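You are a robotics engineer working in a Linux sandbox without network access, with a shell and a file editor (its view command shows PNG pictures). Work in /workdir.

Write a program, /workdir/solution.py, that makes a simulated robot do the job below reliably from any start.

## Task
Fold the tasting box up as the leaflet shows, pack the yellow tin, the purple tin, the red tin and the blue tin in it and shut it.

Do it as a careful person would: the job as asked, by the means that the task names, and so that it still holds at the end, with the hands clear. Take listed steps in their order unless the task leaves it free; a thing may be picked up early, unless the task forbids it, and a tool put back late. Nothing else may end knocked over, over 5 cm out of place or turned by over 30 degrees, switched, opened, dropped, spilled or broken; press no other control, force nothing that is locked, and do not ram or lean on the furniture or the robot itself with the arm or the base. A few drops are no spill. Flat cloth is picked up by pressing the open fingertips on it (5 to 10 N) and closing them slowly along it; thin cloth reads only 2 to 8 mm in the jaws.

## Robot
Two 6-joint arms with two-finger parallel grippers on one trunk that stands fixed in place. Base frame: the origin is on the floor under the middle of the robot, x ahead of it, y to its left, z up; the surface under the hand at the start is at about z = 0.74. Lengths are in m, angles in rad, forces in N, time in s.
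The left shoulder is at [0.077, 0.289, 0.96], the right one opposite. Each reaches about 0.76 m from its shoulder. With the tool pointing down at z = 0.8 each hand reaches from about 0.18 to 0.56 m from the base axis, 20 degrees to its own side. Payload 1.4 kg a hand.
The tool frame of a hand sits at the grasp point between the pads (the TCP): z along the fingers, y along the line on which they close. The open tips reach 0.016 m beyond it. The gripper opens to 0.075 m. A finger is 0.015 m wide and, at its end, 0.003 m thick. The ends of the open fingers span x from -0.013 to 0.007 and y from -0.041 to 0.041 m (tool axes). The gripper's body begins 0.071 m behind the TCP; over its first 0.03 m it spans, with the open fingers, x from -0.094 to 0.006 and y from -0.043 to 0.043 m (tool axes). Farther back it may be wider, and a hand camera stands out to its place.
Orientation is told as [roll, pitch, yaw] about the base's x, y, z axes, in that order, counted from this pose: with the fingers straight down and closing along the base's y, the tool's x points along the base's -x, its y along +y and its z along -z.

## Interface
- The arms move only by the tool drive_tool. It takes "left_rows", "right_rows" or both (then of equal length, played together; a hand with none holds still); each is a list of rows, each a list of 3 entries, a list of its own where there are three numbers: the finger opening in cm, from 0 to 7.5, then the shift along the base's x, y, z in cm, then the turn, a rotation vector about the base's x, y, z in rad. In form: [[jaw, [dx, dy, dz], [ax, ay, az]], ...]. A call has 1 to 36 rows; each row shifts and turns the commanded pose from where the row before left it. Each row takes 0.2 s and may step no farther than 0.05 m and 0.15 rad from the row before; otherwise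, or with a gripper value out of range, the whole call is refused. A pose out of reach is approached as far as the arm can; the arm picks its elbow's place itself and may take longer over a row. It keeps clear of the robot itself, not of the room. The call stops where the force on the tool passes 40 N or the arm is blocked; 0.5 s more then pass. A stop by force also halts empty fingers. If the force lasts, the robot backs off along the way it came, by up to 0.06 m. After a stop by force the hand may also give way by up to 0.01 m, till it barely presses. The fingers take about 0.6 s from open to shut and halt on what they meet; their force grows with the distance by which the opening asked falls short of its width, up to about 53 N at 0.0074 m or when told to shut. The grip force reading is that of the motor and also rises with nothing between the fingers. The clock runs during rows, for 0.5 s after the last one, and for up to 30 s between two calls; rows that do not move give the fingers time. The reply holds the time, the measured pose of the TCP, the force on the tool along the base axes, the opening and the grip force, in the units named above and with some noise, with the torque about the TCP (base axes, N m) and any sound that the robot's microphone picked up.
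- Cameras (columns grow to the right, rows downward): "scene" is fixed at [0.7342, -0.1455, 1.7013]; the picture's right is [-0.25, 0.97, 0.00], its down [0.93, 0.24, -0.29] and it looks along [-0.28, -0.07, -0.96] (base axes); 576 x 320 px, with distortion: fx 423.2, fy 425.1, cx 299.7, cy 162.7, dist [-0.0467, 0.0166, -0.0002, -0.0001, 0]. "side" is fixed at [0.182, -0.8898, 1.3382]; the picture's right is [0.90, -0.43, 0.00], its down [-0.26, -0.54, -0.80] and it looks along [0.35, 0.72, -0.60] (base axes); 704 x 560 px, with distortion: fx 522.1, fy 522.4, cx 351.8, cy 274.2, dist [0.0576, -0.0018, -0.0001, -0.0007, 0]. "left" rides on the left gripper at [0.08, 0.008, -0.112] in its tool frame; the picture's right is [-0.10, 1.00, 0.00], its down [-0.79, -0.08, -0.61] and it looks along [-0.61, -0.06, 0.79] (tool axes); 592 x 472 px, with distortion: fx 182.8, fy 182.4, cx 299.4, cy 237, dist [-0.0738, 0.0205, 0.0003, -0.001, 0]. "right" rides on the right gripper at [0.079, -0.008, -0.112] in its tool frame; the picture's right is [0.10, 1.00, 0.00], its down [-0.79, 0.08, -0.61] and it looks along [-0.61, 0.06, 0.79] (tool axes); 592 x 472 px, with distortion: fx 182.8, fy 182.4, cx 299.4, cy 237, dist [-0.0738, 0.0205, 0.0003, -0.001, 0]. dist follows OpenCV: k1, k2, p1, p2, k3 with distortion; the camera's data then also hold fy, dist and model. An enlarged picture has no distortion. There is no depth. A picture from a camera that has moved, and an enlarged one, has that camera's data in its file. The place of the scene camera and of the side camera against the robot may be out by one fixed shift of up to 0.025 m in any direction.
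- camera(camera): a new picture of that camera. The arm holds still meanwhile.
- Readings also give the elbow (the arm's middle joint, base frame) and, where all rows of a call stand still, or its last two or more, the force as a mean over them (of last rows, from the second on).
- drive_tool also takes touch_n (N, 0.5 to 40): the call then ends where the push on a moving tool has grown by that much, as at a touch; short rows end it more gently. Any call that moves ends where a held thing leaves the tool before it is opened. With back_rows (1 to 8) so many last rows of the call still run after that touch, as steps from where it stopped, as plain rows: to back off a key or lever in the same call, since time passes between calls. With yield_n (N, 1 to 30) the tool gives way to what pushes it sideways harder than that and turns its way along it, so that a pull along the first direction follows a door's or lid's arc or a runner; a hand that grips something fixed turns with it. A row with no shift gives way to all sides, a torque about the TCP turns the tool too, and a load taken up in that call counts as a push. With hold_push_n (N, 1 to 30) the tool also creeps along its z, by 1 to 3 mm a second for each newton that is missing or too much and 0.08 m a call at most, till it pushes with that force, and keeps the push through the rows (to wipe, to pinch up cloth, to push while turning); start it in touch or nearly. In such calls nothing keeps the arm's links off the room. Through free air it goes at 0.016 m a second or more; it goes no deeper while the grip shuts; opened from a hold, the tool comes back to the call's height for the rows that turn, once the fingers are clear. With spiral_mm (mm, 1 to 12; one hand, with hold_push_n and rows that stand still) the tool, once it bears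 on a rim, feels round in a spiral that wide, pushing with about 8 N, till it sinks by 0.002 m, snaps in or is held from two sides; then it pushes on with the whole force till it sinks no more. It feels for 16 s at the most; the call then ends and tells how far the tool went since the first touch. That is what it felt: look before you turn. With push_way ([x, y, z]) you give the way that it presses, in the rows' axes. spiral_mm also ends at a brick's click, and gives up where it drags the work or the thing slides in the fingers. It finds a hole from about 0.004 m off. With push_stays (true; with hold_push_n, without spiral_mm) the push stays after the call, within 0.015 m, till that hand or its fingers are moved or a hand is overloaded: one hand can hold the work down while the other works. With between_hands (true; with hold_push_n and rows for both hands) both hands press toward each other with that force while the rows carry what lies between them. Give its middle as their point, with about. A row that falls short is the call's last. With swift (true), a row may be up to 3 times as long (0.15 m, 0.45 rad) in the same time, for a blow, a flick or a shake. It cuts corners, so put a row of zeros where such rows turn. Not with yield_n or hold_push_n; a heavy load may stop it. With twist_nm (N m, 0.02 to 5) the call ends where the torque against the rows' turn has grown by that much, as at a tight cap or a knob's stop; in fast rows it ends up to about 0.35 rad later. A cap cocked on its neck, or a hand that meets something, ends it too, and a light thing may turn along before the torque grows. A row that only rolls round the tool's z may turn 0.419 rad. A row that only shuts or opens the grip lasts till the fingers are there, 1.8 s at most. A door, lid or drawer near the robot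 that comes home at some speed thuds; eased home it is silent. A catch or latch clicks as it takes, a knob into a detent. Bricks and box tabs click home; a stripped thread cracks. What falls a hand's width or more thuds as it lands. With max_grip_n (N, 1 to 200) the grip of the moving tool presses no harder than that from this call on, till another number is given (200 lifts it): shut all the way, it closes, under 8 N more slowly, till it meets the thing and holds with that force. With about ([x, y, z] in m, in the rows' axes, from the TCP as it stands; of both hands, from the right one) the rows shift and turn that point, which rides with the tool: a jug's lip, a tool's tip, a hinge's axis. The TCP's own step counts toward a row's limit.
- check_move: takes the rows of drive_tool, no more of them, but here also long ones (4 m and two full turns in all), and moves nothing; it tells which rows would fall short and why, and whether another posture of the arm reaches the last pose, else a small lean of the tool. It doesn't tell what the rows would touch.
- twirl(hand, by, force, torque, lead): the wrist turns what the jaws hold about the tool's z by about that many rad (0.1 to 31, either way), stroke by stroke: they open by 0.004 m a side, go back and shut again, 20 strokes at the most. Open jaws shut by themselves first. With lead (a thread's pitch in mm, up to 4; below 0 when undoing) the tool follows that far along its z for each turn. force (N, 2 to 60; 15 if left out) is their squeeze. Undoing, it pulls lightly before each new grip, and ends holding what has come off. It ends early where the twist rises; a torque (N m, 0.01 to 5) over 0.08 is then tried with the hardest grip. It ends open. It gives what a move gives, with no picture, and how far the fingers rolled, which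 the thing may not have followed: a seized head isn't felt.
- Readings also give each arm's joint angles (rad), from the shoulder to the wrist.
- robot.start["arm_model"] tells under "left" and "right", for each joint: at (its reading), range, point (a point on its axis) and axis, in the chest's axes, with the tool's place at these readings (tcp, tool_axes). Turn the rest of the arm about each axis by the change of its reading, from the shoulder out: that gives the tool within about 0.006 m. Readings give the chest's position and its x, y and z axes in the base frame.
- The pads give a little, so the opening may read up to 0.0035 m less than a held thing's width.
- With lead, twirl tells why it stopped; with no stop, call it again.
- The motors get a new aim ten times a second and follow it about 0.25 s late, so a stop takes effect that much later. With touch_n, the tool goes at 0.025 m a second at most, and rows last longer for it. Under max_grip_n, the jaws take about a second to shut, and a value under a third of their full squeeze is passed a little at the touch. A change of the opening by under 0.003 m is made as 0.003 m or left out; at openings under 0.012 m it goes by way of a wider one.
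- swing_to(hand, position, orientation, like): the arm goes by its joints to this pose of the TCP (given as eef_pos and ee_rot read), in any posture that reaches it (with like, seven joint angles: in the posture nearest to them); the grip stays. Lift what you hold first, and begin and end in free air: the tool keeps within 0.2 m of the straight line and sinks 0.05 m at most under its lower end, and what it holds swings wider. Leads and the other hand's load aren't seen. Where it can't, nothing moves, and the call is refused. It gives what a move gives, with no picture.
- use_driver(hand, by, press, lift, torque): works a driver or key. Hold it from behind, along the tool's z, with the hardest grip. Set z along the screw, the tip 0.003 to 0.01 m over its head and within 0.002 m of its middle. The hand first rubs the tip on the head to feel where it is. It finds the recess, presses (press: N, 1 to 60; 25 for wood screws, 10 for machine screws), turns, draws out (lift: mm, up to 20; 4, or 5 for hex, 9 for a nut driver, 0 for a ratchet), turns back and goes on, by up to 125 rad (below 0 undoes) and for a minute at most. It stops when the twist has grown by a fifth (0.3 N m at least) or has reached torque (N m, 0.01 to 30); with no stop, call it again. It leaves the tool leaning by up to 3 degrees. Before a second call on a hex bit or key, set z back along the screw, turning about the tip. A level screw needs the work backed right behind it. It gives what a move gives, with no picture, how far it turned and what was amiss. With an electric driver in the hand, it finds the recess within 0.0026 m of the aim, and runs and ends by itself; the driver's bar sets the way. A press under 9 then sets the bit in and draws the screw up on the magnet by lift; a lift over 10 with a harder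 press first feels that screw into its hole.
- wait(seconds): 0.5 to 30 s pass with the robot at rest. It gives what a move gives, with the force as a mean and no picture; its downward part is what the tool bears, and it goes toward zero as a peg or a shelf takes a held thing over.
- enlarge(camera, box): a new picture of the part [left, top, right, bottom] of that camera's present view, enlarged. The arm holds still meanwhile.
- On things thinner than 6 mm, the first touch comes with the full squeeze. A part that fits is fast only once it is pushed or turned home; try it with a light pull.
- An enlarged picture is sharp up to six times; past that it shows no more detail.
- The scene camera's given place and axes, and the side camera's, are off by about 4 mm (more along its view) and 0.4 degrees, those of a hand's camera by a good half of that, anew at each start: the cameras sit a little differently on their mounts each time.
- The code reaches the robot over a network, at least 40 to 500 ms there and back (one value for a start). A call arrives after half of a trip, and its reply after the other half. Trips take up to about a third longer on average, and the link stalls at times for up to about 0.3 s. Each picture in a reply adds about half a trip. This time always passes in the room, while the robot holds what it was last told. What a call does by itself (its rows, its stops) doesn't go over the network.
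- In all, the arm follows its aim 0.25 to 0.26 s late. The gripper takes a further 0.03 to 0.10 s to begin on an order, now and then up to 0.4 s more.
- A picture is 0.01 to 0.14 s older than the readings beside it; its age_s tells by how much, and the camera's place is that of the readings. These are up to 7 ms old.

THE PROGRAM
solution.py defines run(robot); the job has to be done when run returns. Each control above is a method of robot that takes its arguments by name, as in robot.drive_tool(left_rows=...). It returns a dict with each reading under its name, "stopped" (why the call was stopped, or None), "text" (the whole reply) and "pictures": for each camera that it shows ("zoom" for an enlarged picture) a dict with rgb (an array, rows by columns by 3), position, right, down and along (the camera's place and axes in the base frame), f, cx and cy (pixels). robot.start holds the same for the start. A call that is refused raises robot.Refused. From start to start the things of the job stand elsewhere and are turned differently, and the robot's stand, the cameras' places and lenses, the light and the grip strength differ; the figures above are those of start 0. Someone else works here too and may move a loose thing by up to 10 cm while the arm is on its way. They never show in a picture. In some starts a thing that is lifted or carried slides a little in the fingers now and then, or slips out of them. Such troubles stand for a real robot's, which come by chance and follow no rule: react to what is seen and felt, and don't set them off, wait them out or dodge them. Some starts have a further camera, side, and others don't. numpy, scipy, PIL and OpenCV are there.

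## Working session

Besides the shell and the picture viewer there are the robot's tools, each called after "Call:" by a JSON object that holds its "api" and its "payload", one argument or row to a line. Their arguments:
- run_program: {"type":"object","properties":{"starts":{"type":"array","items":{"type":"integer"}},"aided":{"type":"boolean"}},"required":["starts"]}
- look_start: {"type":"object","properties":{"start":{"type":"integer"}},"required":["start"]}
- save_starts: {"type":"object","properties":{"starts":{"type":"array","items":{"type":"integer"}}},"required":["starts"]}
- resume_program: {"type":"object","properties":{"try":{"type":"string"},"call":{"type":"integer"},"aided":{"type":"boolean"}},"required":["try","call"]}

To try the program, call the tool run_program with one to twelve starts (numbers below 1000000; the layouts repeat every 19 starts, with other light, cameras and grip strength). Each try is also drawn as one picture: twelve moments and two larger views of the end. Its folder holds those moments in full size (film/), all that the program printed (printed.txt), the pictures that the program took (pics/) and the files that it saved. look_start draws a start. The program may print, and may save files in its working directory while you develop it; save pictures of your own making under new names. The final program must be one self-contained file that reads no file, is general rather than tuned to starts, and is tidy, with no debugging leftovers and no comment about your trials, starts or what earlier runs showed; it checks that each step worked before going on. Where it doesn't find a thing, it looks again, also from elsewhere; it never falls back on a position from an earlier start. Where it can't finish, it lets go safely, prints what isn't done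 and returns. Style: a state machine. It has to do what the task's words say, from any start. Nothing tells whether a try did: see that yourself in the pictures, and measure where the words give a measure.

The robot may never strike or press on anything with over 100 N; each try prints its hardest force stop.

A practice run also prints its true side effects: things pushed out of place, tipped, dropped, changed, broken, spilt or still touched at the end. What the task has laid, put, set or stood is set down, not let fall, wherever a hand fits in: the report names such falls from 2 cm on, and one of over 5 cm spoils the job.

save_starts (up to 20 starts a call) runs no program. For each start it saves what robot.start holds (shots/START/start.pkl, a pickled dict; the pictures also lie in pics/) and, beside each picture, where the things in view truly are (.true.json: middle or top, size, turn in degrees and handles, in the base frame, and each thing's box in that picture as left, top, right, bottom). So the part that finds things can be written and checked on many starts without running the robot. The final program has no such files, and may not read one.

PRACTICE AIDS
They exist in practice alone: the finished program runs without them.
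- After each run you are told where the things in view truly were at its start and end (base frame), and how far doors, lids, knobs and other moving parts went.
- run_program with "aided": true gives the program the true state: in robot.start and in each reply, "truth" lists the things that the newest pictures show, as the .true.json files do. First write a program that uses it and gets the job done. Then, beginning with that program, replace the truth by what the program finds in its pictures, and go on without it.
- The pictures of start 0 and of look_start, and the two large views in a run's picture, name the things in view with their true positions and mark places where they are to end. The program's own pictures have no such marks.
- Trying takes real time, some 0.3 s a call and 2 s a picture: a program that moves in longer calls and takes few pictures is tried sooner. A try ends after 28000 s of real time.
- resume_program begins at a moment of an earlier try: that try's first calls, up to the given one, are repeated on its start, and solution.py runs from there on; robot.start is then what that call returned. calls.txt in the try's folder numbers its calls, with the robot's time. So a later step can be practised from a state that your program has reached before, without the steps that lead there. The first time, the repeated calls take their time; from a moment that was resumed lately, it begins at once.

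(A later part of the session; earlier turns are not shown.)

```bash
cd /workdir && cat src/i_job.py
```

```text
# ---------------------------------------------------------------- the job

class State(enum.Enum):
    SURVEY = "finding the blank and the tins"
    RIGHT_SIDE = "raising the right side"
    LEFT_SIDE = "raising the left side"
    BACK_EARS = "folding the back ears in"
    FRONT_EARS = "folding the front ears in"
    FRONT_WALL = "folding the front wall over and locking it"
    PACK = "packing the tins"
    LID = "raising the back wall and the lid"
    WINGS = "folding the wings in"
    TUCK = "folding the tuck in"
    SHUT = "shutting the lid"
    DONE = "done"


SPOTS = ((-33, -33), (-33, 33), (29, -33), (29, 33))
SURVEYS = [((0.29, 0.2, 0.9), (0.31, -0.2, 0.9)), ((0.24, 0.36, 0.93), (0.27, -0.4, 0.93)), ((0.4, 0.2, 0.92), (0.38, -0.12, 0.92))]
ATTEMPTS = 4
AJAR = 163


class Job(Folder):
    """The state machine: each state does one step, checks it and gives the next state."""

    def __init__(self, robot):
        super().__init__(robot)
        self.state, self.failures = State.SURVEY, dict.fromkeys(State, 0)

    def run(self):
        while self.state is not State.DONE:
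            try:
                self.state = getattr(self, self.state.name.lower())()
            except Exception as trouble:
                self.failures[self.state] += 1
                self.let_go()
                if self.failures[self.state] >= ATTEMPTS * (2 if self.state in (State.RIGHT_SIDE, State.PACK) else 1):
                    states = list(State)
                    print("Stopped: %s. Not done: %s." % (trouble, "; ".join(each.value for each in states[states.index(self.state):-1])))
                    return
                self.take_stock()
        print("The box is folded, packed and shut.")

    def take_stock(self):
        """After trouble: the box may have moved, and the creases in hand may stand anyhow."""
        if self.state is State.SURVEY:
            return
        loose = {State.RIGHT_SIDE: carried_by("right side"), State.LEFT_SIDE: carried_by("left side"),
                 State.BACK_EARS: ("left back ear", "right back ear"), State.FRONT_EARS: ("left front ear", "right front ear"),
                 State.FRONT_WALL: FRONT, State.PACK: ()}.get(self.state, carried_by("back wall"))
        self.eyes.belief.moved(0.01, 3 * DEG)
        for cameras in (["scene"], ["zoom", "left", "right"]):
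            self.expect(20, dict.fromkeys(loose))
            self.eyes.look(cameras)
            self.eyes.follow_tins()
        if self.state in (State.RIGHT_SIDE, State.LEFT_SIDE):
            self.berths = plan_berths(self.body, self.table)
        if self.state is State.SHUT and self.lid_angle() < 120:
            self.expect(1, {name: min(self.fold(name), 86) for name in WINGS})
            self.state = State.WINGS

    def least_lift(self):
        """The angle at which a flap counts as lifted off the table; more is asked after each failure."""
        return min(8 + 3 * self.failures[self.state], 14)

    def survey(self):
        views, found = [], False
        self.eyes.belief.forget(Belief.BOX, [0.02, 0.02, 0.1])
        for places in [None] + SURVEYS:
            for arm, place in zip(self.body.arms, places or ()):
                self.travel(arm, Pose(place, DOWN), OPEN).go()
            for camera in ("scene", "right", "left"):
                found = self.eyes.look([camera], *(() if found else (0.24, 64 * DEG))) or found
                views += self.eyes.seen
                self.eyes.spot_tins(views[-1], set(TINS) - set(self.tins) if camera == "right" else TINS)
            if places and found and len(self.tins) == len(TINS):
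                break
        if not found:
            raise Trouble("the blank is not in sight")
        if len(self.tins) < len(TINS):
            self.seek_tins(set(TINS) - set(self.tins))
        self.eyes.table = Table([self.eyes.belief.placed(view) for view in views], self.box, list(self.tins.values()))
        self.berths = plan_berths(self.body, self.table)
        return State.RIGHT_SIDE

    def side(self, name):
        self.make_room(name)
        self.travel(self.left, fingertips(self.box, self.left, (200, 0, 130), 20)).go()
        for flap in STAGES[:2] if self.berths["left side"] == self.berths[name] else (name,):
            self.lift_flap(flap, self.least_lift())
        for top in (156, 162) if name == "right side" else (163, 166):
            if self.fold(name) < 85:
                self.raise_side(name, top)
        if self.fold(name) < max(80, 84 - 2 * self.failures[self.state]):
            raise Trouble("the %s does not stay up" % name)

    def right_side(self):
        self.side("right side")
        return State.LEFT_SIDE

    def left_side(self):
        self.side("left side")
        return State.BACK_EARS

    def ears(self, stage, arm):
        holder, names = self.body.other(arm), ["%s %s" % (hand, stage[:-1]) for hand in ("left", "right")]
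        self.make_room(stage)
        self.hover(arm)
        self.hover(holder, OPEN)
        self.see(holder)
        self.hold_down(holder, stage, 18)
        for name in names:
            for most in (147, 147, 153):
                if self.fold(name) < 78:
                    self.fold_ear(arm, name, most)
        self.lift_off(holder)
        if min(self.fold(name) for name in names) < 70:
            raise Trouble("the %s do not stay in" % stage)

    def back_ears(self):
        self.ears("back ears", self.right)
        return State.FRONT_EARS

    def front_ears(self):
        self.ears("front ears", self.left)
        return State.FRONT_WALL

    def front_wall(self):
        self.make_room("front wall")
        if sum(self.fold(name) for name in FRONT) < self.least_lift() + 2:
            self.rest(self.left)
            self.lift_flap("inner wall", self.least_lift())
        self.hold_down(self.right, "front wall", 25)
        if self.fold("front wall") < 80:
            self.roll_front()
        else:
            self.straddle_front()
        for along in (0, 40, -40) if self.seat_tabs() else ():
            if along == 0 or self.body.clicks < 2:
                self.press_wall_top(along)
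        self.lift_off(self.right)
        if self.body.clicks < 2:
            self.expect(20, dict.fromkeys(FRONT, 60))
            raise Trouble("the tabs did not click home")
        self.expect(0.5, dict.fromkeys(("front wall", "left side", "right side", "left front ear", "right front ear"), 90))
        self.expect(0.5, {"wall top": 95, "inner wall": 85})
        self.hover(self.left, OPEN)
        self.see(self.left)
        return State.PACK

    def unpacked(self):
        """The tins that are not on a spot in the box, those astray in it first, and the spots that are free."""
        spots, colours = list(SPOTS), []
        for colour in TINS:
            if colour not in self.tins:
                self.seek_tins([colour])
            taken = [spot for spot in spots if np.linalg.norm((self.tins[colour] - self.box.at(*spot))[:2]) < 0.015]
            spots.remove(taken[0]) if taken else colours.append(colour)
        return sorted(colours, key=lambda colour: not self.box.holds(self.tins[colour])), spots

    def check_tins(self):
        """Looks into the box from above; tells whether all tins are in their places."""
        self.travel(self.left, fingertips(self.box, self.left, (10, 0, 120), 10), OPEN).go(max_grip_n=FULL_GRIP)
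        self.see(self.left)
        unseen = set(TINS) - set(self.eyes.spot_tins(self.eyes.seen[-1], TINS, 0.8))
        if unseen:
            self.rest(self.left)
            self.eyes.spot_tins(self.eyes.view("zoom"), unseen, 0.8)
        return not self.unpacked()[0]

    def pack(self):
        self.rest(self.right)
        for _ in range(12):
            colours, spots = self.unpacked()
            if not colours and self.check_tins():
                self.tins.clear()
                return State.LID
            for colour in colours[:1]:
                astray = self.box.holds(self.tins[colour])
                spot = min(spots, key=lambda each: astray * np.linalg.norm(self.tins[colour] - self.box.at(*each)))
                if not astray and self.plan_carry(colour, self.box.at(*spot, 3))[0] < 0:
                    self.park(colour, self.needed_room("front wall"))
                self.carry(colour, lambda: self.box.at(*spot, 3))
        raise Trouble("not all tins are in their places")

    def lid(self):
        self.slide()
        self.hold_front()
        if self.lid_angle() < 8:
            self.lift_flap("tuck", self.least_lift())
        if self.lid_angle() < 48:
            self.raise_lid()
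        if self.lid_angle() < 48:
            raise Trouble("the lid does not stay up")
        return State.WINGS

    def wings(self):
        self.slide()
        self.hold_front()
        for name in WINGS:
            for least in (87.5, 87.5, 85):
                if self.fold(name) < least:
                    self.fold_wing(name)
            if self.fold(name) < 78:
                raise Trouble("the %s does not stay in" % name)
        return State.TUCK

    def tuck(self):
        self.slide()
        self.press_front()
        for least in (44, 40):
            if self.fold("tuck") < least:
                self.fold_tuck()
        if self.fold("tuck") < 35:
            raise Trouble("the tuck does not stay in")
        return State.SHUT

    def lid_is_down(self, least):
        self.expect(2, {"back wall": 88, "tuck": 85})
        self.expect(4, {"lid": 94})
        self.see(self.left)
        return self.lid_angle() > least

    def shut(self):
        if self.lid_angle() < AJAR:
            self.slide()
            self.press_front()
            self.raise_back()
            self.bring_lid_over()
            self.tuck_in()
        self.rest(self.right)
        if not self.lid_is_down(173):
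            if self.lid_angle() > AJAR:
                self.press_lid()
            if not self.lid_is_down(168):
                raise Trouble("the lid does not stay shut")
        self.rest(self.left)
        return State.DONE


def run(robot):
    Job(robot).run()
```

```bash
cd /workdir && cat src/h_folds.py
```

```text
# ---------------------------------------------------------------- folding

class Folder(Hands):
    """The strokes that fold the box. A crease keeps about two thirds of its bend, so each is bent far past its place."""

    def meet_edge(self, crease, inside, gap):
        """Sets the right hand down astride a flat flap and closes it till the outer pad is on the flap's edge."""
        arm, level = self.right, -np.arcsin(CARD / gap) - 1 * DEG
        arm.to(crease.pose(inside, 0.011, level, gap), jaw=gap, speed=0.07).go(max_grip_n=FULL_GRIP)
        miss = inside - crease.read(arm.now, gap)[0]
        self.land(arm, crease.pose(inside + miss / 2, CARD - MM, level, gap), 24, crease.finger(gap, 0.55))
        inside, height, _ = crease.read(arm.now, gap)
        crease.place = crease.place + (height - CARD) * Z
        for gap in np.arange(min(gap - 4 * MM, crease.length + inside + MM), crease.length - 12 * MM, -3.5 * MM):
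            arm.to(crease.pose(inside, CARD - MM / 2, level, gap), jaw=gap, point=crease.finger(gap, 0.6), rows=2).go()
            if arm.grip > 3:
                return True
        return False

    def roll_edge(self, crease, roll, grip):
        """Rolls the hand about its inner fingertip, which may slide as far as the crease, so that the edge comes up."""
        arm, gap = self.right, self.right.gap
        inside = crease.read(arm.now, gap)[0]
        for angle in np.arange(LEVEL, roll, 1.2 * DEG)[1:]:
            pose = crease.pose(inside - 0.004 * angle, CARD, angle, gap - 0.028 * angle * abs(angle))
            if angle < 20 * DEG or arm.margin(pose) > 0.04:
                arm.to(pose, jaw=crease.length - 3.5 * MM, push=-26 * Z, point=crease.finger(gap, min(1, 0.8 + 5 * angle)))
        arm.stay(1.6).go(max_grip_n=grip)

    def lift_flap(self, name, least):
        """Lifts a flap off the table till it rests at so many degrees: one fingertip pins the card, the other takes the edge."""
        arm = self.right
        for grip in (12, 15, 10, 18, 12, None):
            if self.fold(name) > least:
                return
            if grip:
                self.travel(arm, arm.eased(Crease(self.box, name).pose(0.02, 0.07, LEVEL, OPEN)), OPEN).go(max_grip_n=FULL_GRIP)
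                self.see(arm)
                crease = Crease(self.box, name)
                start = OPEN - crease.length - 6 * MM if crease.length > 0.045 else 19 * MM
                if self.meet_edge(crease, start, min(OPEN, crease.length + start + 9 * MM)):
                    self.roll_edge(crease, (33 if name.endswith("side") else 38) * DEG, grip)
                inside, _, rolled = crease.read(arm.now, arm.gap)
                arm.to(crease.pose(inside + 4 * MM, CARD + 2 * MM, rolled, OPEN), jaw=OPEN, push=0, rows=3)
                arm.to(arm.eased(crease.pose(start, 0.06, LEVEL, OPEN))).go(max_grip_n=FULL_GRIP)
                self.travel(arm, arm.eased(crease.pose(0.13, 0.075, 12 * DEG, OPEN))).stay(0.4).go()
                self.expect(7, {name: 10})
                self.eyes.belief.moved()
                self.see(arm)
        raise Trouble("the %s stays flat" % name)

    def push_over(self, name, top):
        """A right fingertip gets under a side and pushes it over, while the left hand holds the base; gives the angle reached."""
        arm, holder, crease, rest = self.right, self.left, Crease(self.box, name), self.box.folds[name]
        point, hold, radius = crease.finger(PUSHING_GAP, -1), holder.push, crease.length - 16 * MM

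        def step(place, inward, downward, rows=1):
            arm.to(crease.pushing(*place), push=-inward * crease.out - downward * Z, point=point, rows=rows, speed=np.inf)
            holder.to(push=hold + 0.5 * inward * crease.out, rows=rows)

        edge = crease.face(crease.length, rest)[0]
        if rest < 40 * DEG:
            arm.to(crease.pushing(edge - 9 * MM, 0.05)).to(crease.pushing(edge - 9 * MM, 0.01), speed=0.08).go(max_grip_n=FULL_GRIP)
            self.land(arm, crease.pushing(edge - 9 * MM, -2 * MM), 3, point)
            if crease.reached(arm.now)[1] > 0.012:
                raise Trouble("the finger landed on the %s" % name)
            if self.table.margin(arm.aim.p + arm.aim.R @ point) > 0.005:
                crease.place = crease.place + (crease.reached(arm.now)[1] - MM) * Z
            step((edge, 2 * MM), 2, 0, 3)
            depth = crease.face(crease.length, rest)[1] - 2 * MM
            for angle in np.linspace(rest, np.arcsin(min(1, (radius + depth) / crease.length)), 9)[1:]:
                step(crease.face(crease.length, angle) - [0, depth], 4.5, 0)
        else:
            outside = min(edge, 0) - 12 * MM
            arm.to(crease.pushing(outside, radius + 0.04)).to(crease.pushing(outside, radius), speed=0.08).go(max_grip_n=FULL_GRIP)
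        inward = 0.65 * crease_moment(90 * DEG) / radius
        step((-2 * MM, radius), inward, 4, 6)
        arm.go()
        if crease.reached(arm.now)[0] > 0.028:
            raise Trouble("the finger passed over the %s" % name)
        inward -= 0.13 / MM * max(0, crease.reached(arm.now)[0] + 2 * MM)
        for _ in range(6):
            step((12 * MM, radius - MM), inward, 2, 4)
            arm.go()
            got = crease.reached(arm.now)
            if got[0] > 7 * MM:
                break
            inward += 1.2
        inward += 0.13 / MM * (12 * MM - got[0])
        radius = np.hypot(*got)
        first = reached = crease.angle(got)
        for angle in np.linspace(first, top, 10)[1:]:
            place, across = crease.face(radius, angle), np.interp(angle, [first, top], [inward, 4.4])
            downward = np.clip((crease_moment(angle) - across * place[1]) / max(place[0], MM), 2, 18)
            step(place, across, downward)
        arm.go()
        for _ in range(2):
            got = crease.reached(arm.now)
            if np.hypot(*got) < 0.02:
                break
            across += 0.13 / MM * max(0, place[0] - got[0])
            place = (got[0], got[0] * np.tan(np.pi - top) - CARD / 2 / np.cos(top))
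            downward = np.clip(downward + 1.0 / MM * (got[1] - place[1]), 4, 26)
            across = max(across, 0.22 * downward)
            step(place, across, downward, 2)
            step(place, across, downward, 9)
            arm.go()
            reached = max(reached, *map(crease.angle, (got, crease.reached(arm.now))))
        for share in np.linspace(1, 0, 9)[1:]:
            step(crease.face(radius, 90 * DEG + share * (top - 90 * DEG)), share * across, share * downward)
        arm.by(0.008 * crease.out).by(0.05 * Z).go()
        return reached

    def raise_side(self, name, top):
        self.travel(self.right, Crease(self.box, name).pushing(-0.037, 0.075), PUSHING_GAP).go(max_grip_n=FULL_GRIP)
        self.hold_down(self.left, name, 28)
        self.see(self.right)
        short = top - self.push_over(name, top * DEG) / DEG
        self.eyes.belief.moved()
        self.expect(2.5 + 0.1 * abs(short), {name: max(self.fold(name), 90 - 0.627 * np.clip(short, -3, 30))})
        self.expect(10, {name.replace("side", end): -33 for end in ("front ear", "back ear")})
        self.right.swing(Pose.of_tip(self.box.at(-60, 0, 105), self.right.aim.R))
        self.lift_off(self.left)
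        self.see(self.right)

    def plan_swing(self, arm, name, most):
        """How to pinch an ear or a wing so as to bend it farthest toward most: the first and last angle, the flip and the lean."""
        rest, best_lean = self.box.folds[name], (24 if name in WINGS else 0) * DEG

        def rated(first, flip, lean):
            last, least = rest, 1
            for angle in np.linspace(first, most, 16):
                pose = flap_hold(self.box, name, angle, flip, lean)
                if angle == first:
                    start = flap_start(self.box, name, first, flip, lean)
                    merit = self.room(arm, [pose, start, arm.eased(start.back(0.05))], flap_jaw(first - rest))
                else:
                    merit = min(self.room(arm, [pose], 0.01), 1 + upheld(self.box, name).gap(arm.balls(pose, CARD), [PANEL[name].parent]) / 0.004)
                if merit < 0.1:
                    break
                last, least = angle, min(least, merit)
            return last + 0.4 * least - 0.5 * (first - rest) - 0.2 * abs(lean - best_lean), first, last, flip, lean

        return max(rated(rest + ahead * DEG, flip, lean * DEG) for ahead in (0, 15, 30, 45) for lean in (-12, 0, 12, 24) for flip in (1, -1))[1:]

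    def fold_flap(self, arm, name, most, grip):
        """Pinches an ear or a wing, bends it toward most, holds it there and lets it go at rest; tells whether it was in reach."""
        first, last, flip, lean = self.plan_swing(arm, name, most * DEG)
        if last < first + 20 * DEG:
            return False
        start, jaw = flap_start(self.box, name, first, flip, lean), flap_jaw(first - self.box.folds[name])
        self.travel(arm, arm.eased(start.back(0.085 if name in WINGS else 0.05)), jaw).to(arm.eased(start.back(0.045))).go(max_grip_n=FULL_GRIP)
        self.expect(5, dict.fromkeys([name, "back wall", "lid"] if name in WINGS else [name]))
        self.see(arm)
        box, rest = self.box, max(self.box.folds[name], 0.627 * (last - 12 * DEG))
        start = flap_start(box, name, first, flip, lean)
        arm.to(arm.eased(start.back(0.04))).to(start, speed=0.06).go()
        for _ in range(2):
            if arm.grip < 0.6 * min(grip, 30):
                arm.to(flap_hold(box, name, first, flip, lean), jaw=0.012, rows=5).clamp(grip)
        if not 0.0012 < arm.gap < 0.012:
            raise Trouble("the %s hand missed the %s" % (arm.name, name))
        for angle in np.linspace(first, last, int((last - first) / (7 * DEG)) + 2)[1:]:
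            arm.to(flap_hold(box, name, angle, flip, lean), spin=np.inf)
        arm.stay(4).go()
        self.expect(1 if arm.gap > 0.0012 and last > 130 * DEG else 8, {name: rest / DEG})
        for angle in np.linspace(last, rest + 2 * DEG, 7)[1:]:
            arm.to(flap_hold(box, name, angle, flip, lean), spin=0.7)
        arm.stay(0.4, jaw=0.03).to(arm.eased(arm.aim.back(0.03)))
        return True

    def fold_ear(self, arm, name, most):
        if self.fold_flap(arm, name, most, 25):
            arm.rise(0.03).go(max_grip_n=FULL_GRIP)
            self.expect(2, {PANEL[name].parent: 86})
            self.see(self.body.other(arm))

    def roll_front(self):
        """The left hand gets under the inner wall, rolls the front wall up and over, and draws the inner wall in."""
        left = self.left
        self.travel(left, astride(self.box, (190, 60), 38, 0), 0).go(max_grip_n=FULL_GRIP)
        self.see(left)
        box, self.body.clicks = self.box, 0
        left.to(astride(box, (200, 12), 36, 0), speed=0.08).go()
        self.land(left, astride(box, (198, 1), 36, 0), 2)
        left.to(astride(box, (180, 2), 36, 0), push=-Z - 2 * box.u, speed=0.04)
        for inner, lean, gap, inward, upward in [
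                ((166, 14), 40, 0, 3.5, 0.5), ((150, 36), 48, 0, 3.5, 0.6), ((128, 62), 55, 25, 3.3, 0.5), ((101, 80), 55, 50, 2.8, -0.8),
                ((66, 87), 55, 50, 2, -0.5), ((43, 68), 42, 56, 3, -3), ((39, 53), 24, 52, 3, -5), ((42, 38), 8, 47, 2, -6),
                ((52, 23), 0, 36, 0, -6)]:
            left.to(astride(box, inner, lean, gap), jaw=gap * MM, push=upward * Z - inward * box.u, speed=0.04, spin=0.35)
        left.stay(0.6).go()

    def straddle_front(self):
        """The left hand comes down astride a front wall that is rolled in but not locked."""
        left = self.left
        self.travel(left, astride(self.box, (46, 85), 0, 48), 0.048).go(max_grip_n=FULL_GRIP)
        self.see(left)
        left.to(astride(self.box, (46, 70), 0, 48)).to(astride(self.box, (46, 21), 0, 48), speed=0.05).go()

    def seat_tabs(self):
        """Pinches the inner wall home; then the inner finger alone bears out and down on it till the tabs sink in their slots."""
        left, right, box = self.left, self.right, self.box
        for inner, lean, gap, upward in [((59, 18), 0, 26, -3), ((62, 16), 0, 21, 0), ((66, 15), -1, 17, 2)]:
            left.to(astride(box, inner, lean, gap), jaw=gap * MM, push=upward * Z, rows=5).go()
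        for grip in (12, 22, 30, 40, 50):
            if left.gap > 0.0165 and grip > 22:
                left.to(astride(box, (60, 12), 0, 27), jaw=0.027, push=-5 * Z, rows=6).stay(0.4).go()
            if left.gap > 0.0095:
                left.to(astride(box, (72, 15), 0, 10), jaw=0, push=0, rows=8).go(max_grip_n=grip)
        home, hold = 0.0065 < left.gap < 0.0125, right.push
        left.to(astride(box, (73, 14), -6, 22), jaw=0.022, point=np.array([0, -0.011, TIP]), rows=4).go(max_grip_n=FULL_GRIP)
        for outward in (8, 13, 17, 20, 22, 24, 10, 0) if home else ():
            if outward == 0 or self.body.clicks < 2:
                left.to(push=outward * (box.u - 0.45 * Z), rows=8)
                right.to(push=hold - 0.6 * outward * box.u, rows=8).go()
        left.to(astride(box, (66, 20), 0, 26)).to(left.aim.back(0.05)).go()
        return home

    def press_wall_top(self, along):
        """Presses the inner wall down with the shut fingertips, so far (mm) along the wall from its middle."""
        left, shift = self.left, along * MM * self.box.v
        left.to(astride(self.box, (76.5, 70), 0, 0).shifted(shift), jaw=0, rows=5)
        left.to(astride(self.box, (76.5, 60), 0, 0).shifted(shift), speed=0.05).go(max_grip_n=FULL_GRIP)
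        self.land(left, astride(self.box, (76.5, 54), 0, 0).shifted(shift), 4)
        left.to(push=-12 * Z, rows=4).to(push=-23 * Z, rows=6).stay(0.6).go()
        left.to(push=0).to(left.aim.back(0.02)).go()

    def hold_front(self):
        """The left hand pinches the front wall and holds the box down by it."""
        left = self.left
        if left.grip > 15 and 0.005 < left.gap < 0.014:
            return
        self.travel(left, astride(self.box, (63, 78), 0, 30), 0.03).go(max_grip_n=FULL_GRIP)
        self.see(left)
        left.to(astride(self.box, (63, 70), 0, 30)).to(astride(self.box, (63, 39), 0, 30), speed=0.05)
        if not 0.005 < left.clamp(40) < 0.014:
            raise Trouble("the left hand missed the front wall")
        left.by((left.now.tip - left.aim.tip) * [1, 1, 0], push=-10 * Z).go()

    def watch_lid(self):
        self.travel(self.right, self.right.eased(fingertips(self.box, self.right, (-280, 0, 230), 25)), OPEN).go(max_grip_n=FULL_GRIP)
        self.see(self.right)

    def slide(self):
        """Moves the box by its front wall to where the lid can be reached all round."""
        left, berth = self.left, self.berths["lid"]
        for attempt in range(4):
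            shift, yaw = self.box.distance(self.box.place(*berth))
            if shift < 0.012 + 0.003 * attempt and yaw < (4 + attempt) * DEG:
                return
            self.rest(self.right)
            self.hold_front()
            box, goal, grip = self.box, self.box.place(*berth), left.aim
            left.to(push=-Z)
            for each in (box.toward(goal, share) for share in np.arange(1, 7) / 6):
                pose = grip.turned((each.yaw - box.yaw) * Z, box.centre).shifted(each.centre - box.centre)
                left.to(pose, push=1.2 * unit(goal.centre - box.centre) - Z, speed=0.05)
            self.eyes.belief.moved(0.008, 3 * DEG, berth)
            left.to(push=-Z, rows=3).go()
            left.by((left.now.tip - left.aim.tip) * [1, 1, 0], push=-10 * Z).go()
            self.watch_lid()
        raise Trouble("the box could not be brought within reach")

    def raise_lid(self):
        """The right hand gets under the tuck, lifts the lid and bends it and the back wall up."""
        right, box = self.right, self.box

        def under(angle, radius, lean):
            return fingertips(box, right, (-81.5 - radius * np.cos(angle * DEG), 0, 1.5 + radius * np.sin(angle * DEG)), lean)

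        def on_lid(wall, lid, along, off=0):
            point = box.folded({"back wall": wall * DEG, "lid": lid * DEG}).point("lid", -131.5 - along, 0, -2 - off)
            return Pose.of_tip(point, leaning(box, right, 52))

        def push(wall, lid, along, rub=0.0):
            slope, force = (wall + lid) * DEG, crease_moment(wall * DEG) / (along * MM + 0.05 * np.cos(lid * DEG))
            return force * ((np.sin(slope) + rub * np.cos(slope)) * box.u + (np.cos(slope) - rub * np.sin(slope)) * Z)

        self.travel(right, under(14, 270, 40), 0).to(under(2.5, 261, 42), speed=0.08).go(max_grip_n=FULL_GRIP)
        self.land(right, under(0, 260, 42), 2)
        right.to(under(0.2, 228, 45), push=box.u - Z, speed=0.04)
        for step in [(5, 4, 172), (12, 10, 172), (21, 17, 172), (30, 25, 172), (38, 32, 170), (35, 35, 110, 0.8), (33, 37, 55, 0.8)]:
            right.to(on_lid(*step[:3]), push=push(*step), speed=0.07)
        for step in [(50, 36, 55), (66, 37, 55), (81, 38, 55)]:
            right.to(on_lid(*step), push=push(*step), speed=0.05)
        right.stay(3).go()
        right.to(on_lid(62, 27, 55), push=push(25, 27, 55), speed=0.05).to(on_lid(44, 17, 55, 8), push=0, speed=0.05)
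        right.to(right.aim.back(0.11)).to(right.eased(fingertips(box, right, (-300, 0, 150), 45))).go()
        self.expect(8, {"back wall": 21, "lid": 35})
        self.expect(4, {"tuck": None})
        self.watch_lid()

    def fold_wing(self, name):
        right = self.right
        if self.fold_flap(right, name, 157, FULL_GRIP):
            right.to(right.eased(right.aim.back(0.06))).go()
            self.expect(3, {"back wall": None, "lid": None, "tuck": None if self.fold("tuck") > 35 else -2})
            self.see(right)

    def press_front(self):
        """The left hand leans out of the lid's way and holds the box down, with its shut fingers over the front wall."""
        left = self.left
        if left.push[2] < -20:
            return
        if left.grip > 15 and left.gap > 0.005:
            left.to(push=0).stay(0.4, jaw=0.03).by(0.03 * Z)
        else:
            self.travel(left, astride(self.box, (85, 85), 40, 0), 0).go(max_grip_n=FULL_GRIP)
            self.see(left)
        left.to(astride(self.box, (66, 62), 55, 0), jaw=0, rows=5).to(astride(self.box, (64, 50), 55, 0), speed=0.04)
        left.to(astride(self.box, (63, 42), 55, 0), speed=0.016)
        left.to(push=-25 * Z - 5 * self.box.u, point=(TIP - 0.024) * Z).go(max_grip_n=FULL_GRIP)
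        if np.linalg.norm(left.now.tip - left.aim.tip) > 0.014:
            raise Trouble("the left hand missed the front wall")

    def fold_tuck(self):
        right = self.right
        self.travel(right, right.eased(tuck_hold(self.box).back(0.06)), 0.06).go(max_grip_n=FULL_GRIP)
        self.see(right)
        box = self.box
        first = np.array([box.folds[name] for name in LID])
        top, rest = np.array([*(first[:2] - 11 * DEG), 104 * DEG]), np.array([*first[:2], 55 * DEG])
        right.to(right.eased(tuck_hold(box).back(0.04))).to(tuck_hold(box), speed=0.06)
        if not 0.0012 < right.clamp(40) < 0.012:
            raise Trouble("the right hand missed the tuck")
        for angles in np.linspace(first, top, 13)[1:]:
            right.to(tuck_hold(box.folded(dict(zip(LID, angles)))), spin=0.5)
        right.stay(1).go()
        for angles in np.linspace(top, rest, 7)[1:]:
            right.to(tuck_hold(box.folded(dict(zip(LID, angles)))), spin=0.5)
        right.stay(0.4, jaw=0.04).to(right.eased(right.aim.back(0.045))).rise(0.03).go(max_grip_n=FULL_GRIP)
        self.expect(2, {"tuck": 53})
        self.expect(4, {"back wall": None, "lid": None})
        self.watch_lid()

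    def brace(self, inward, rows):
        """The left hand bears inward on the front wall's top, so that the box does not tip forward."""
        self.left.to(push=-25 * Z - inward * self.box.u, rows=rows)

    def raise_back(self):
        """The shut right hand gets under the back wall and stands it up."""
        right, box = self.right, self.box

        def under(u, z):
            return fingertips(box, right, (u, 0, z), 58)

        self.travel(right, right.eased(under(-290, 120)), 0).to(under(-200, 38)).to(under(-155, 10), speed=0.06).go(max_grip_n=FULL_GRIP)
        self.land(right, under(-148, 0), 2)
        for u, z, forward, upward, rows in [(-122, 1, 1.5, -1, 4), (-117, 13, 2.5, 1, 5), (-109, 27, 4.2, 0.8, 5), (-97, 37, 5.5, 0.3, 5),
                                            (-85, 39, 7, 0, 5), (-85, 39, 7, 0, 15), (-100, 37, 2, 0, 4), (-120, 30, 0, 0, 3)]:
            right.to(under(u, z), push=forward * box.u + upward * Z, rows=rows)
            self.brace(5 + forward, rows)
            self.body.go()
            if (right.now.tip - right.aim.tip) @ box.u > 0.012:
                raise Trouble("the box gives way")
        right.to(under(-160, 45)).go()
        self.expect(4, {"back wall": 48, "lid": None})

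    def bring_lid_over(self):
        """The lower finger of the right hand holds the back wall up while the upper one tips the lid over the box."""
        right, box, gap = self.right, self.box, 0.07

        def behind(wall, lean):
            R = leaning(box, right, lean)
            return Pose.of_tip(box.folded({"back wall": wall * DEG}).point("back wall", -119.5, 0, 0) + R[:, 1] * gap / 2, R)

        right.to(behind(51, 77).back(0.05), jaw=gap).go(max_grip_n=FULL_GRIP)
        for wall, lean, forward, upward in [(51, 77, 0.5, 0), (62, 76, 2.2, 0), (74, 72, 4, 0), (86, 62, 6, -0.5), (90, 48, 7, -1),
                                            (90, 35, 7, -2)]:
            right.to(behind(wall, lean), push=forward * box.u + upward * Z, point=np.array([0, -gap / 2, TIP]), speed=0.03, spin=0.3)
            self.brace(5 + forward, len(right.steps))
            self.body.go()
            if wall == 90 and (right.now.tip - right.aim.tip)[2] > 0.014:
                raise Trouble("a wing caught on a side")
        right.stay(0.4).to(behind(85, 37), push=1.5 * box.u - 2 * Z, point=np.array([0, 0.01, TIP]), rows=4)
        self.brace(4, 6)
        self.body.go()
        self.eyes.belief.moved()
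        self.expect(2, {"back wall": 88, "tuck": None})
        self.expect(5, {"lid": 66})

    def tuck_in(self):
        """The left hand bends the tuck in past the front wall and presses the lid down."""
        left, right = self.left, self.right
        left.to(push=0).to(left.aim.back(0.05), speed=0.05).to(astride(self.box, (110, 125), 40, 60), jaw=0.06).go(max_grip_n=FULL_GRIP)
        self.see(left)
        box = self.box
        opened = 180 - self.lid_angle()
        if not 12 < opened < 42:
            raise Trouble("the lid did not come over")
        pose, gap = corner_hold(box, opened * DEG, box.folds["tuck"])
        left.to(pose.back(0.03), jaw=gap).to(pose.back(0.006), speed=0.06).to(pose, speed=0.02).go()
        high = np.clip(opened, 22, 28)
        for lid, tuck, push in [(high, 70, 2), (high, 85, 3.5), (high, 100, 4.5), (high, 115, 5.5), (high - 5, 115, 5.5), (15, 112, 5.5),
                                (11, 106, 5)]:
            pose, gap = corner_hold(box, lid * DEG, tuck * DEG)
            left.to(pose, jaw=gap, push=-push * (box.u + np.tan(lid * DEG) * Z) - Z, rows=6)
            right.to(push=0.9 * push * box.u - 2 * Z, point=np.array([0, -0.01, TIP]), rows=6)
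            self.body.go()
        u, _, z = (box.folded({"lid": 169 * DEG - box.folds["back wall"]}).point("lid", -258.5, 0, 0) - box.centre) @ box.frames()[None][0] / MM
        left.to(astride(box, (u, z), 25, 42), jaw=0.042, push=-box.u - 2 * Z, point=np.array([0, -0.02, TIP]), rows=5)
        right.to(push=box.u - 2 * Z, rows=5)
        left.to(astride(box, (u + 2, 53), -8, 42), push=-5 * Z, rows=10).to(push=-12 * Z).stay(3).go()
        if (left.now.tip - left.aim.tip)[2] > 0.006:
            raise Trouble("the tuck did not go in")
        right.to(push=0).to(right.aim.back(0.04), speed=0.04).rise(0.06).go()
        left.to(push=0).to(left.aim.back(0.03), speed=0.04).rise(0.06).go()

    def press_lid(self):
        """The shut left fingertips press the front of the lid down."""
        left = self.left
        self.travel(left, astride(self.box, (55, 110), 0, 0), 0).go(max_grip_n=FULL_GRIP)
        left.to(astride(self.box, (55, 75), 0, 0), speed=0.05)
        self.land(left, astride(self.box, (55, 52), 0, 0), 10)
        left.stay(2).go()
        self.lift_off(left)
```

```bash
cd /workdir && cat src/f_poses.py
```

```text
# ---------------------------------------------------------------- poses of the hands

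LEVEL = -2.5 * DEG
FLAPS = {"right side": (0, 81.5, 50, 1), "left side": (0, -81.5, 50, -1), "inner wall": (138.5, 10, 48, 1),
         "tuck": (-284.5, 0, 42.8, -1)}
PUSHING_GAP = 0.055


def crease_moment(angle):
    """N m that a crease as wide as the box needs to bend to this angle for the first time."""
    return 0.35 * min(angle, 7 * DEG + 0.42 * angle)


def leaning(box, arm, lean):
    """Axes of a hand that closes along the box and leans toward its own end of it by lean (degrees)."""
    return tool_axes(box.u, -np.cos(lean * DEG) * Z - np.sin(lean * DEG) * arm.side * box.u)


def fingertips(box, arm, place, lean):
    """The pose of such a hand with the middle of its tips at a place (mm) of the box."""
    return Pose.of_tip(box.at(*place), leaning(box, arm, lean))


def astride(box, inner, lean, gap):
    """The pose of the left hand over the front wall, open by gap, with its inner fingertip at (u, z); all in mm."""
    R = tool_axes(box.u, -np.cos(lean * DEG) * Z - np.sin(lean * DEG) * box.u)
    return Pose.of_tip(box.at(inner[0], 0, inner[1]) + R[:, 1] * gap * MM / 2, R)


class Crease:
    """A crease that lies on the table, as a hand straddles it: one finger inside it, the other beyond its flap."""

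    def __init__(self, box, name):
        u, v, length, self.flip = FLAPS[name]
        self.box, self.place, self.length = box, box.at(u, v), length * MM
        self.out = PANEL[name].out[0] * box.u + PANEL[name].out[1] * box.v

    def pose(self, inside, height, roll, gap):
        """The inner fingertip stands inside the crease by inside; roll lifts the outer finger."""
        R = turn(roll * np.cross(self.out, Z)) @ tool_axes(self.flip * self.out)
        return Pose.of_tip(self.place - inside * self.out + height * Z + R[:, 1] * self.flip * gap / 2, R)

    def read(self, pose, gap):
        """The inside, height and roll of a pose."""
        tip = pose.tip - pose.R[:, 1] * self.flip * gap / 2 - self.place
        return -tip @ self.out, tip[2], np.arcsin(pose.R[2, 1] * self.flip)

    def finger(self, gap, share=1.0):
        """The inner fingertip in tool axes, or a point that share of the way from the middle to it."""
        return np.array([0, -self.flip * share * gap / 2, TIP])

    def pushing(self, inside, over):
        """The pose of the right hand with its outer fingertip that far inside a side's crease and over its middle."""
        R = tool_axes(self.flip * self.out, np.sin(25 * DEG) * self.box.u - np.cos(25 * DEG) * Z)
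        outer = self.place - 0.015 * self.box.u - inside * self.out + (over + CARD / 2) * Z
        return Pose.of_tip(outer - R[:, 1] * self.flip * PUSHING_GAP / 2, R)

    def reached(self, pose):
        """The inside and over of such a pose."""
        tip = pose.p + pose.R @ self.finger(PUSHING_GAP, -1) - self.place
        return np.array([-tip @ self.out, tip[2] - CARD / 2])

    @staticmethod
    def angle(place):
        """The flap's angle when its outer face goes through a point (inside, over); 0 if that is too near the crease to tell."""
        radius = np.hypot(*place)
        return np.arctan2(place[1], -place[0]) % (2 * np.pi) + CARD / 2 / radius if radius > 0.02 else 0.0

    @staticmethod
    def face(radius, angle):
        """The inside and over of a point on the flap's outer face."""
        return np.array([-radius * np.cos(angle) - CARD / 2 * np.sin(angle), radius * np.sin(angle) - CARD / 2 * np.cos(angle)])


def upheld(box, name):
    """The box as it is to stand while a flap is bent: an ear's side leans out a little, so that the ear clears the base."""
    side = PANEL[name].parent
    return box if name in WINGS else box.folded({side: min(86 * DEG, box.folds[side] + 3 * DEG)})


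def on_flap(box, name, flip, lean):
    """The pose of a hand that pinches an ear or a wing by its rim; it leans toward the flap's end by lean."""
    panel = PANEL[name]
    up, (F, t) = PANEL[panel.parent].out, box.frames()[name]
    out, high = (0.030, 0.028) if name in WINGS else (0.033 - 0.018 * np.tan(lean), 0.007)
    return Pose.of_tip(F @ (panel.crease + out * panel.out + high * up) + t, F @ tool_axes(flip * Z, -up - np.tan(lean) * panel.out))


def flap_hold(box, name, angle, flip, lean):
    return on_flap(upheld(box, name).folded({name: angle}), name, flip, lean)


def flap_start(box, name, first, flip, lean):
    """The open hand round a flap as it stands, turned ahead to the angle first."""
    return Pose.of_tip(on_flap(box, name, flip, lean).tip, flap_hold(box, name, first, flip, lean).R)


def flap_jaw(ahead):
    return 0.05 + 0.02 * np.sin(ahead)


def tuck_hold(box):
    """The pose of the right hand as it pinches the tuck from the side."""
    (F, t), panel = box.frames()["tuck"], PANEL["tuck"]
    return Pose.of_tip(F @ (panel.crease + 0.018 * panel.out) + t, F @ tool_axes(Z, -panel.out - Y))


def corner_hold(box, opened, tuck):
    """The left hand astride the tuck's crease, a fingertip on either face, when the lid is open by opened; and its gap."""
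    box = box.folded({"lid": np.pi - box.folds["back wall"] - opened, "tuck": tuck})
    upper, lower = box.point("lid", -258.5, 0, 0), box.point("tuck", -310.5, 0, 0)
    closing = unit(lower - upper)
    return Pose.of_tip((upper + lower) / 2, tool_axes(closing, np.cross(box.v, closing))), np.linalg.norm(lower - upper)


def tin_hold(arm, place, yaw, lean):
    """The pose of a hand round a tin; yaw counts from the arm's plane, and the hand leans back toward the arm."""
    ahead = heading(np.arctan2(*(place - arm.root)[1::-1]) + yaw)
    R = tool_axes(np.cross(Z, ahead), np.sin(lean) * ahead - np.cos(lean) * Z)
    return Pose.of_tip(place + 0.02 * Z + 0.009 * R[:, 2], R)


def gap_to_tins(balls, places):
    least = np.inf
    for place in places:
        beside = np.maximum(np.linalg.norm(balls[:, :2] - place[:2], axis=1) - TIN_RADIUS, 0)
        least = min(least, (np.hypot(beside, np.maximum(balls[:, 2] - place[2] - TIN_HEIGHT, 0)) - balls[:, 3]).min())
    return least


# ---------------------------------------------------------------- where the box has to lie

STAGES = ("right side", "left side", "back ears", "front ears", "front wall")
WORK, LID_WORK = (0.355, -0.07, 86 * DEG), (0.385, 0.08, 82 * DEG)
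HOLDS = {"right side": ((27, 0, 3), 42), "left side": ((27, 45, 3), 42), "back ears": ((55, 40, 3), 35),
         "front ears": ((-32, 15, 3), 20), "front wall": ((-30, 15, 3), 20)}


def stage_poses(body, box, stage):
    """What a stage asks of the arms: (arm, gap, ways), where any one way, a list of poses, will do."""
    left, right = body.arms
    if stage == "lid":
        tuck, raised = Crease(box, "tuck"), box.folded({"back wall": 15 * DEG, "lid": 38 * DEG, "tuck": 15 * DEG})
        under = [fingertips(box, right, (u, 0, z), lean) for u, z, lean in ((-342, 0, 42), (-342, 65, 40), (-148, 0, 58))]
        bent = box.folded({"back wall": 4 * DEG, "lid": 27 * DEG, "tuck": 104 * DEG})
        needs = [(right, OPEN, [[tuck.pose(0.019, CARD, roll, OPEN) for roll in (LEVEL, 38 * DEG)]]), (right, 0, [under]),
                 (right, 0.01, [[tuck_hold(raised), tuck_hold(bent)]]), (left, 0, [[astride(box, (63, 39), 0, 30)]])]
        return needs + [(right, 0.04, [[flap_hold(raised, name, angle * DEG, flip, lean * DEG) for angle in (first, 80, 150)]
                                       for first, lean in ((0, 12), (30, 12), (30, 0)) for flip in (1, -1)]) for name in WINGS]
    worker, holder = (left, right) if stage.startswith("front") else (right, left)
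    needs = [(holder, 0, [[fingertips(box, holder, *HOLDS[stage])]])]
    if stage.endswith("side"):
        crease = Crease(box, stage)
        return needs + [(right, OPEN, [[crease.pose(0.019, CARD, roll, OPEN) for roll in (LEVEL, 23 * DEG)]]),
                        (right, PUSHING_GAP, [[crease.pushing(-0.06, 0), crease.pushing(-0.06, 0.05), crease.pushing(0.03, 0.015)]])]
    if stage.endswith("ears"):
        for hand in ("left", "right"):
            name = "%s %s" % (hand, stage[:-1])
            needs.append((worker, 0.02, [[flap_hold(box, name, angle * DEG, flip, lean * DEG) for angle in (15, 80, 147)]
                                         for flip in (1, -1) for lean in (0, 15)]))
        return needs
    sweep = [astride(box, *step) for step in (((198, 1), 36, 0), ((150, 36), 48, 0), ((66, 89), 55, 50), ((52, 23), 0, 36))]
    inner = [Crease(box, "inner wall").pose(0.021, CARD, roll, OPEN) for roll in (LEVEL, 38 * DEG)]
    return needs + [(left, 0.03, [sweep]), (right, OPEN, [inner])]


def stage_ease(body, table, box, stage):
    """How well the box lies for a stage: within reach, borne by the table and clear of the leaflet; ample from 1 on."""
    raised = {"right side": (), "left side": STAGES[:1], "lid": STAGES[:2] + FRONT}.get(stage, STAGES[:2])
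    box = Box(*box.centre[:2], box.yaw, dict.fromkeys(raised, 90 * DEG))
    borne = table.margin(box.at(0, 62 if stage == "right side" else 42)) / 0.02
    least = min(1.3, borne, table.gap(np.pad(box.rims(), ((0, 0), (0, 1)))).min() / 0.012)
    for arm, gap, ways in stage_poses(body, box, stage):
        best = -np.inf
        for way in ways:
            if best < least:
                best = max(best, min(min(arm.ease(pose, gap), table.gap(arm.balls(pose, gap)).min() / 0.012) for pose in way))
        least = min(least, best)
    return least


def plan_berths(body, table):
    """For each stage the place of the box; it stays where it is from stage to stage as far as that serves."""
    boxes = [Box(x, y, yaw * DEG) for x in np.arange(0.315, 0.39, 0.01) for y in np.arange(-0.115, -0.03, 0.015)
             for yaw in (82, 86, 90, 94)]
    merits = np.array([[stage_ease(body, table, box, stage) for box in boxes] for stage in STAGES])
    places = np.array([[*box.centre[:2], 0.2 * box.yaw] for box in boxes])
    apart = np.linalg.norm(places[:, None] - places, axis=2)
    costs = (1.3 - merits) ** 2 + 2 * np.linalg.norm(places - np.multiply(WORK, [1, 1, 0.2]), axis=1)
    moves = 0.7 * (apart > 0) + 3 * apart
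    for index in range(len(STAGES) - 2, -1, -1):
        costs[index] += (costs[index + 1] + moves).min(axis=1)
    chosen, berths = costs[0].argmin(), {}
    for stage, cost in zip(STAGES, costs):
        chosen = (cost + moves[chosen]).argmin()
        berths[stage] = (*boxes[chosen].centre[:2], boxes[chosen].yaw)
    places = [(x, y, yaw * DEG) for x in np.arange(0.355, 0.41, 0.0125) for y in (0.05, 0.075, 0.1, 0.125) for yaw in (78, 82, 86)]
    berths["lid"] = max(places, key=lambda place: min(0.8, stage_ease(body, table, Box(*place), "lid"))
                        - 4 * np.linalg.norm(np.subtract(place, LID_WORK) * [1, 1, 0.2]))
    return berths
```

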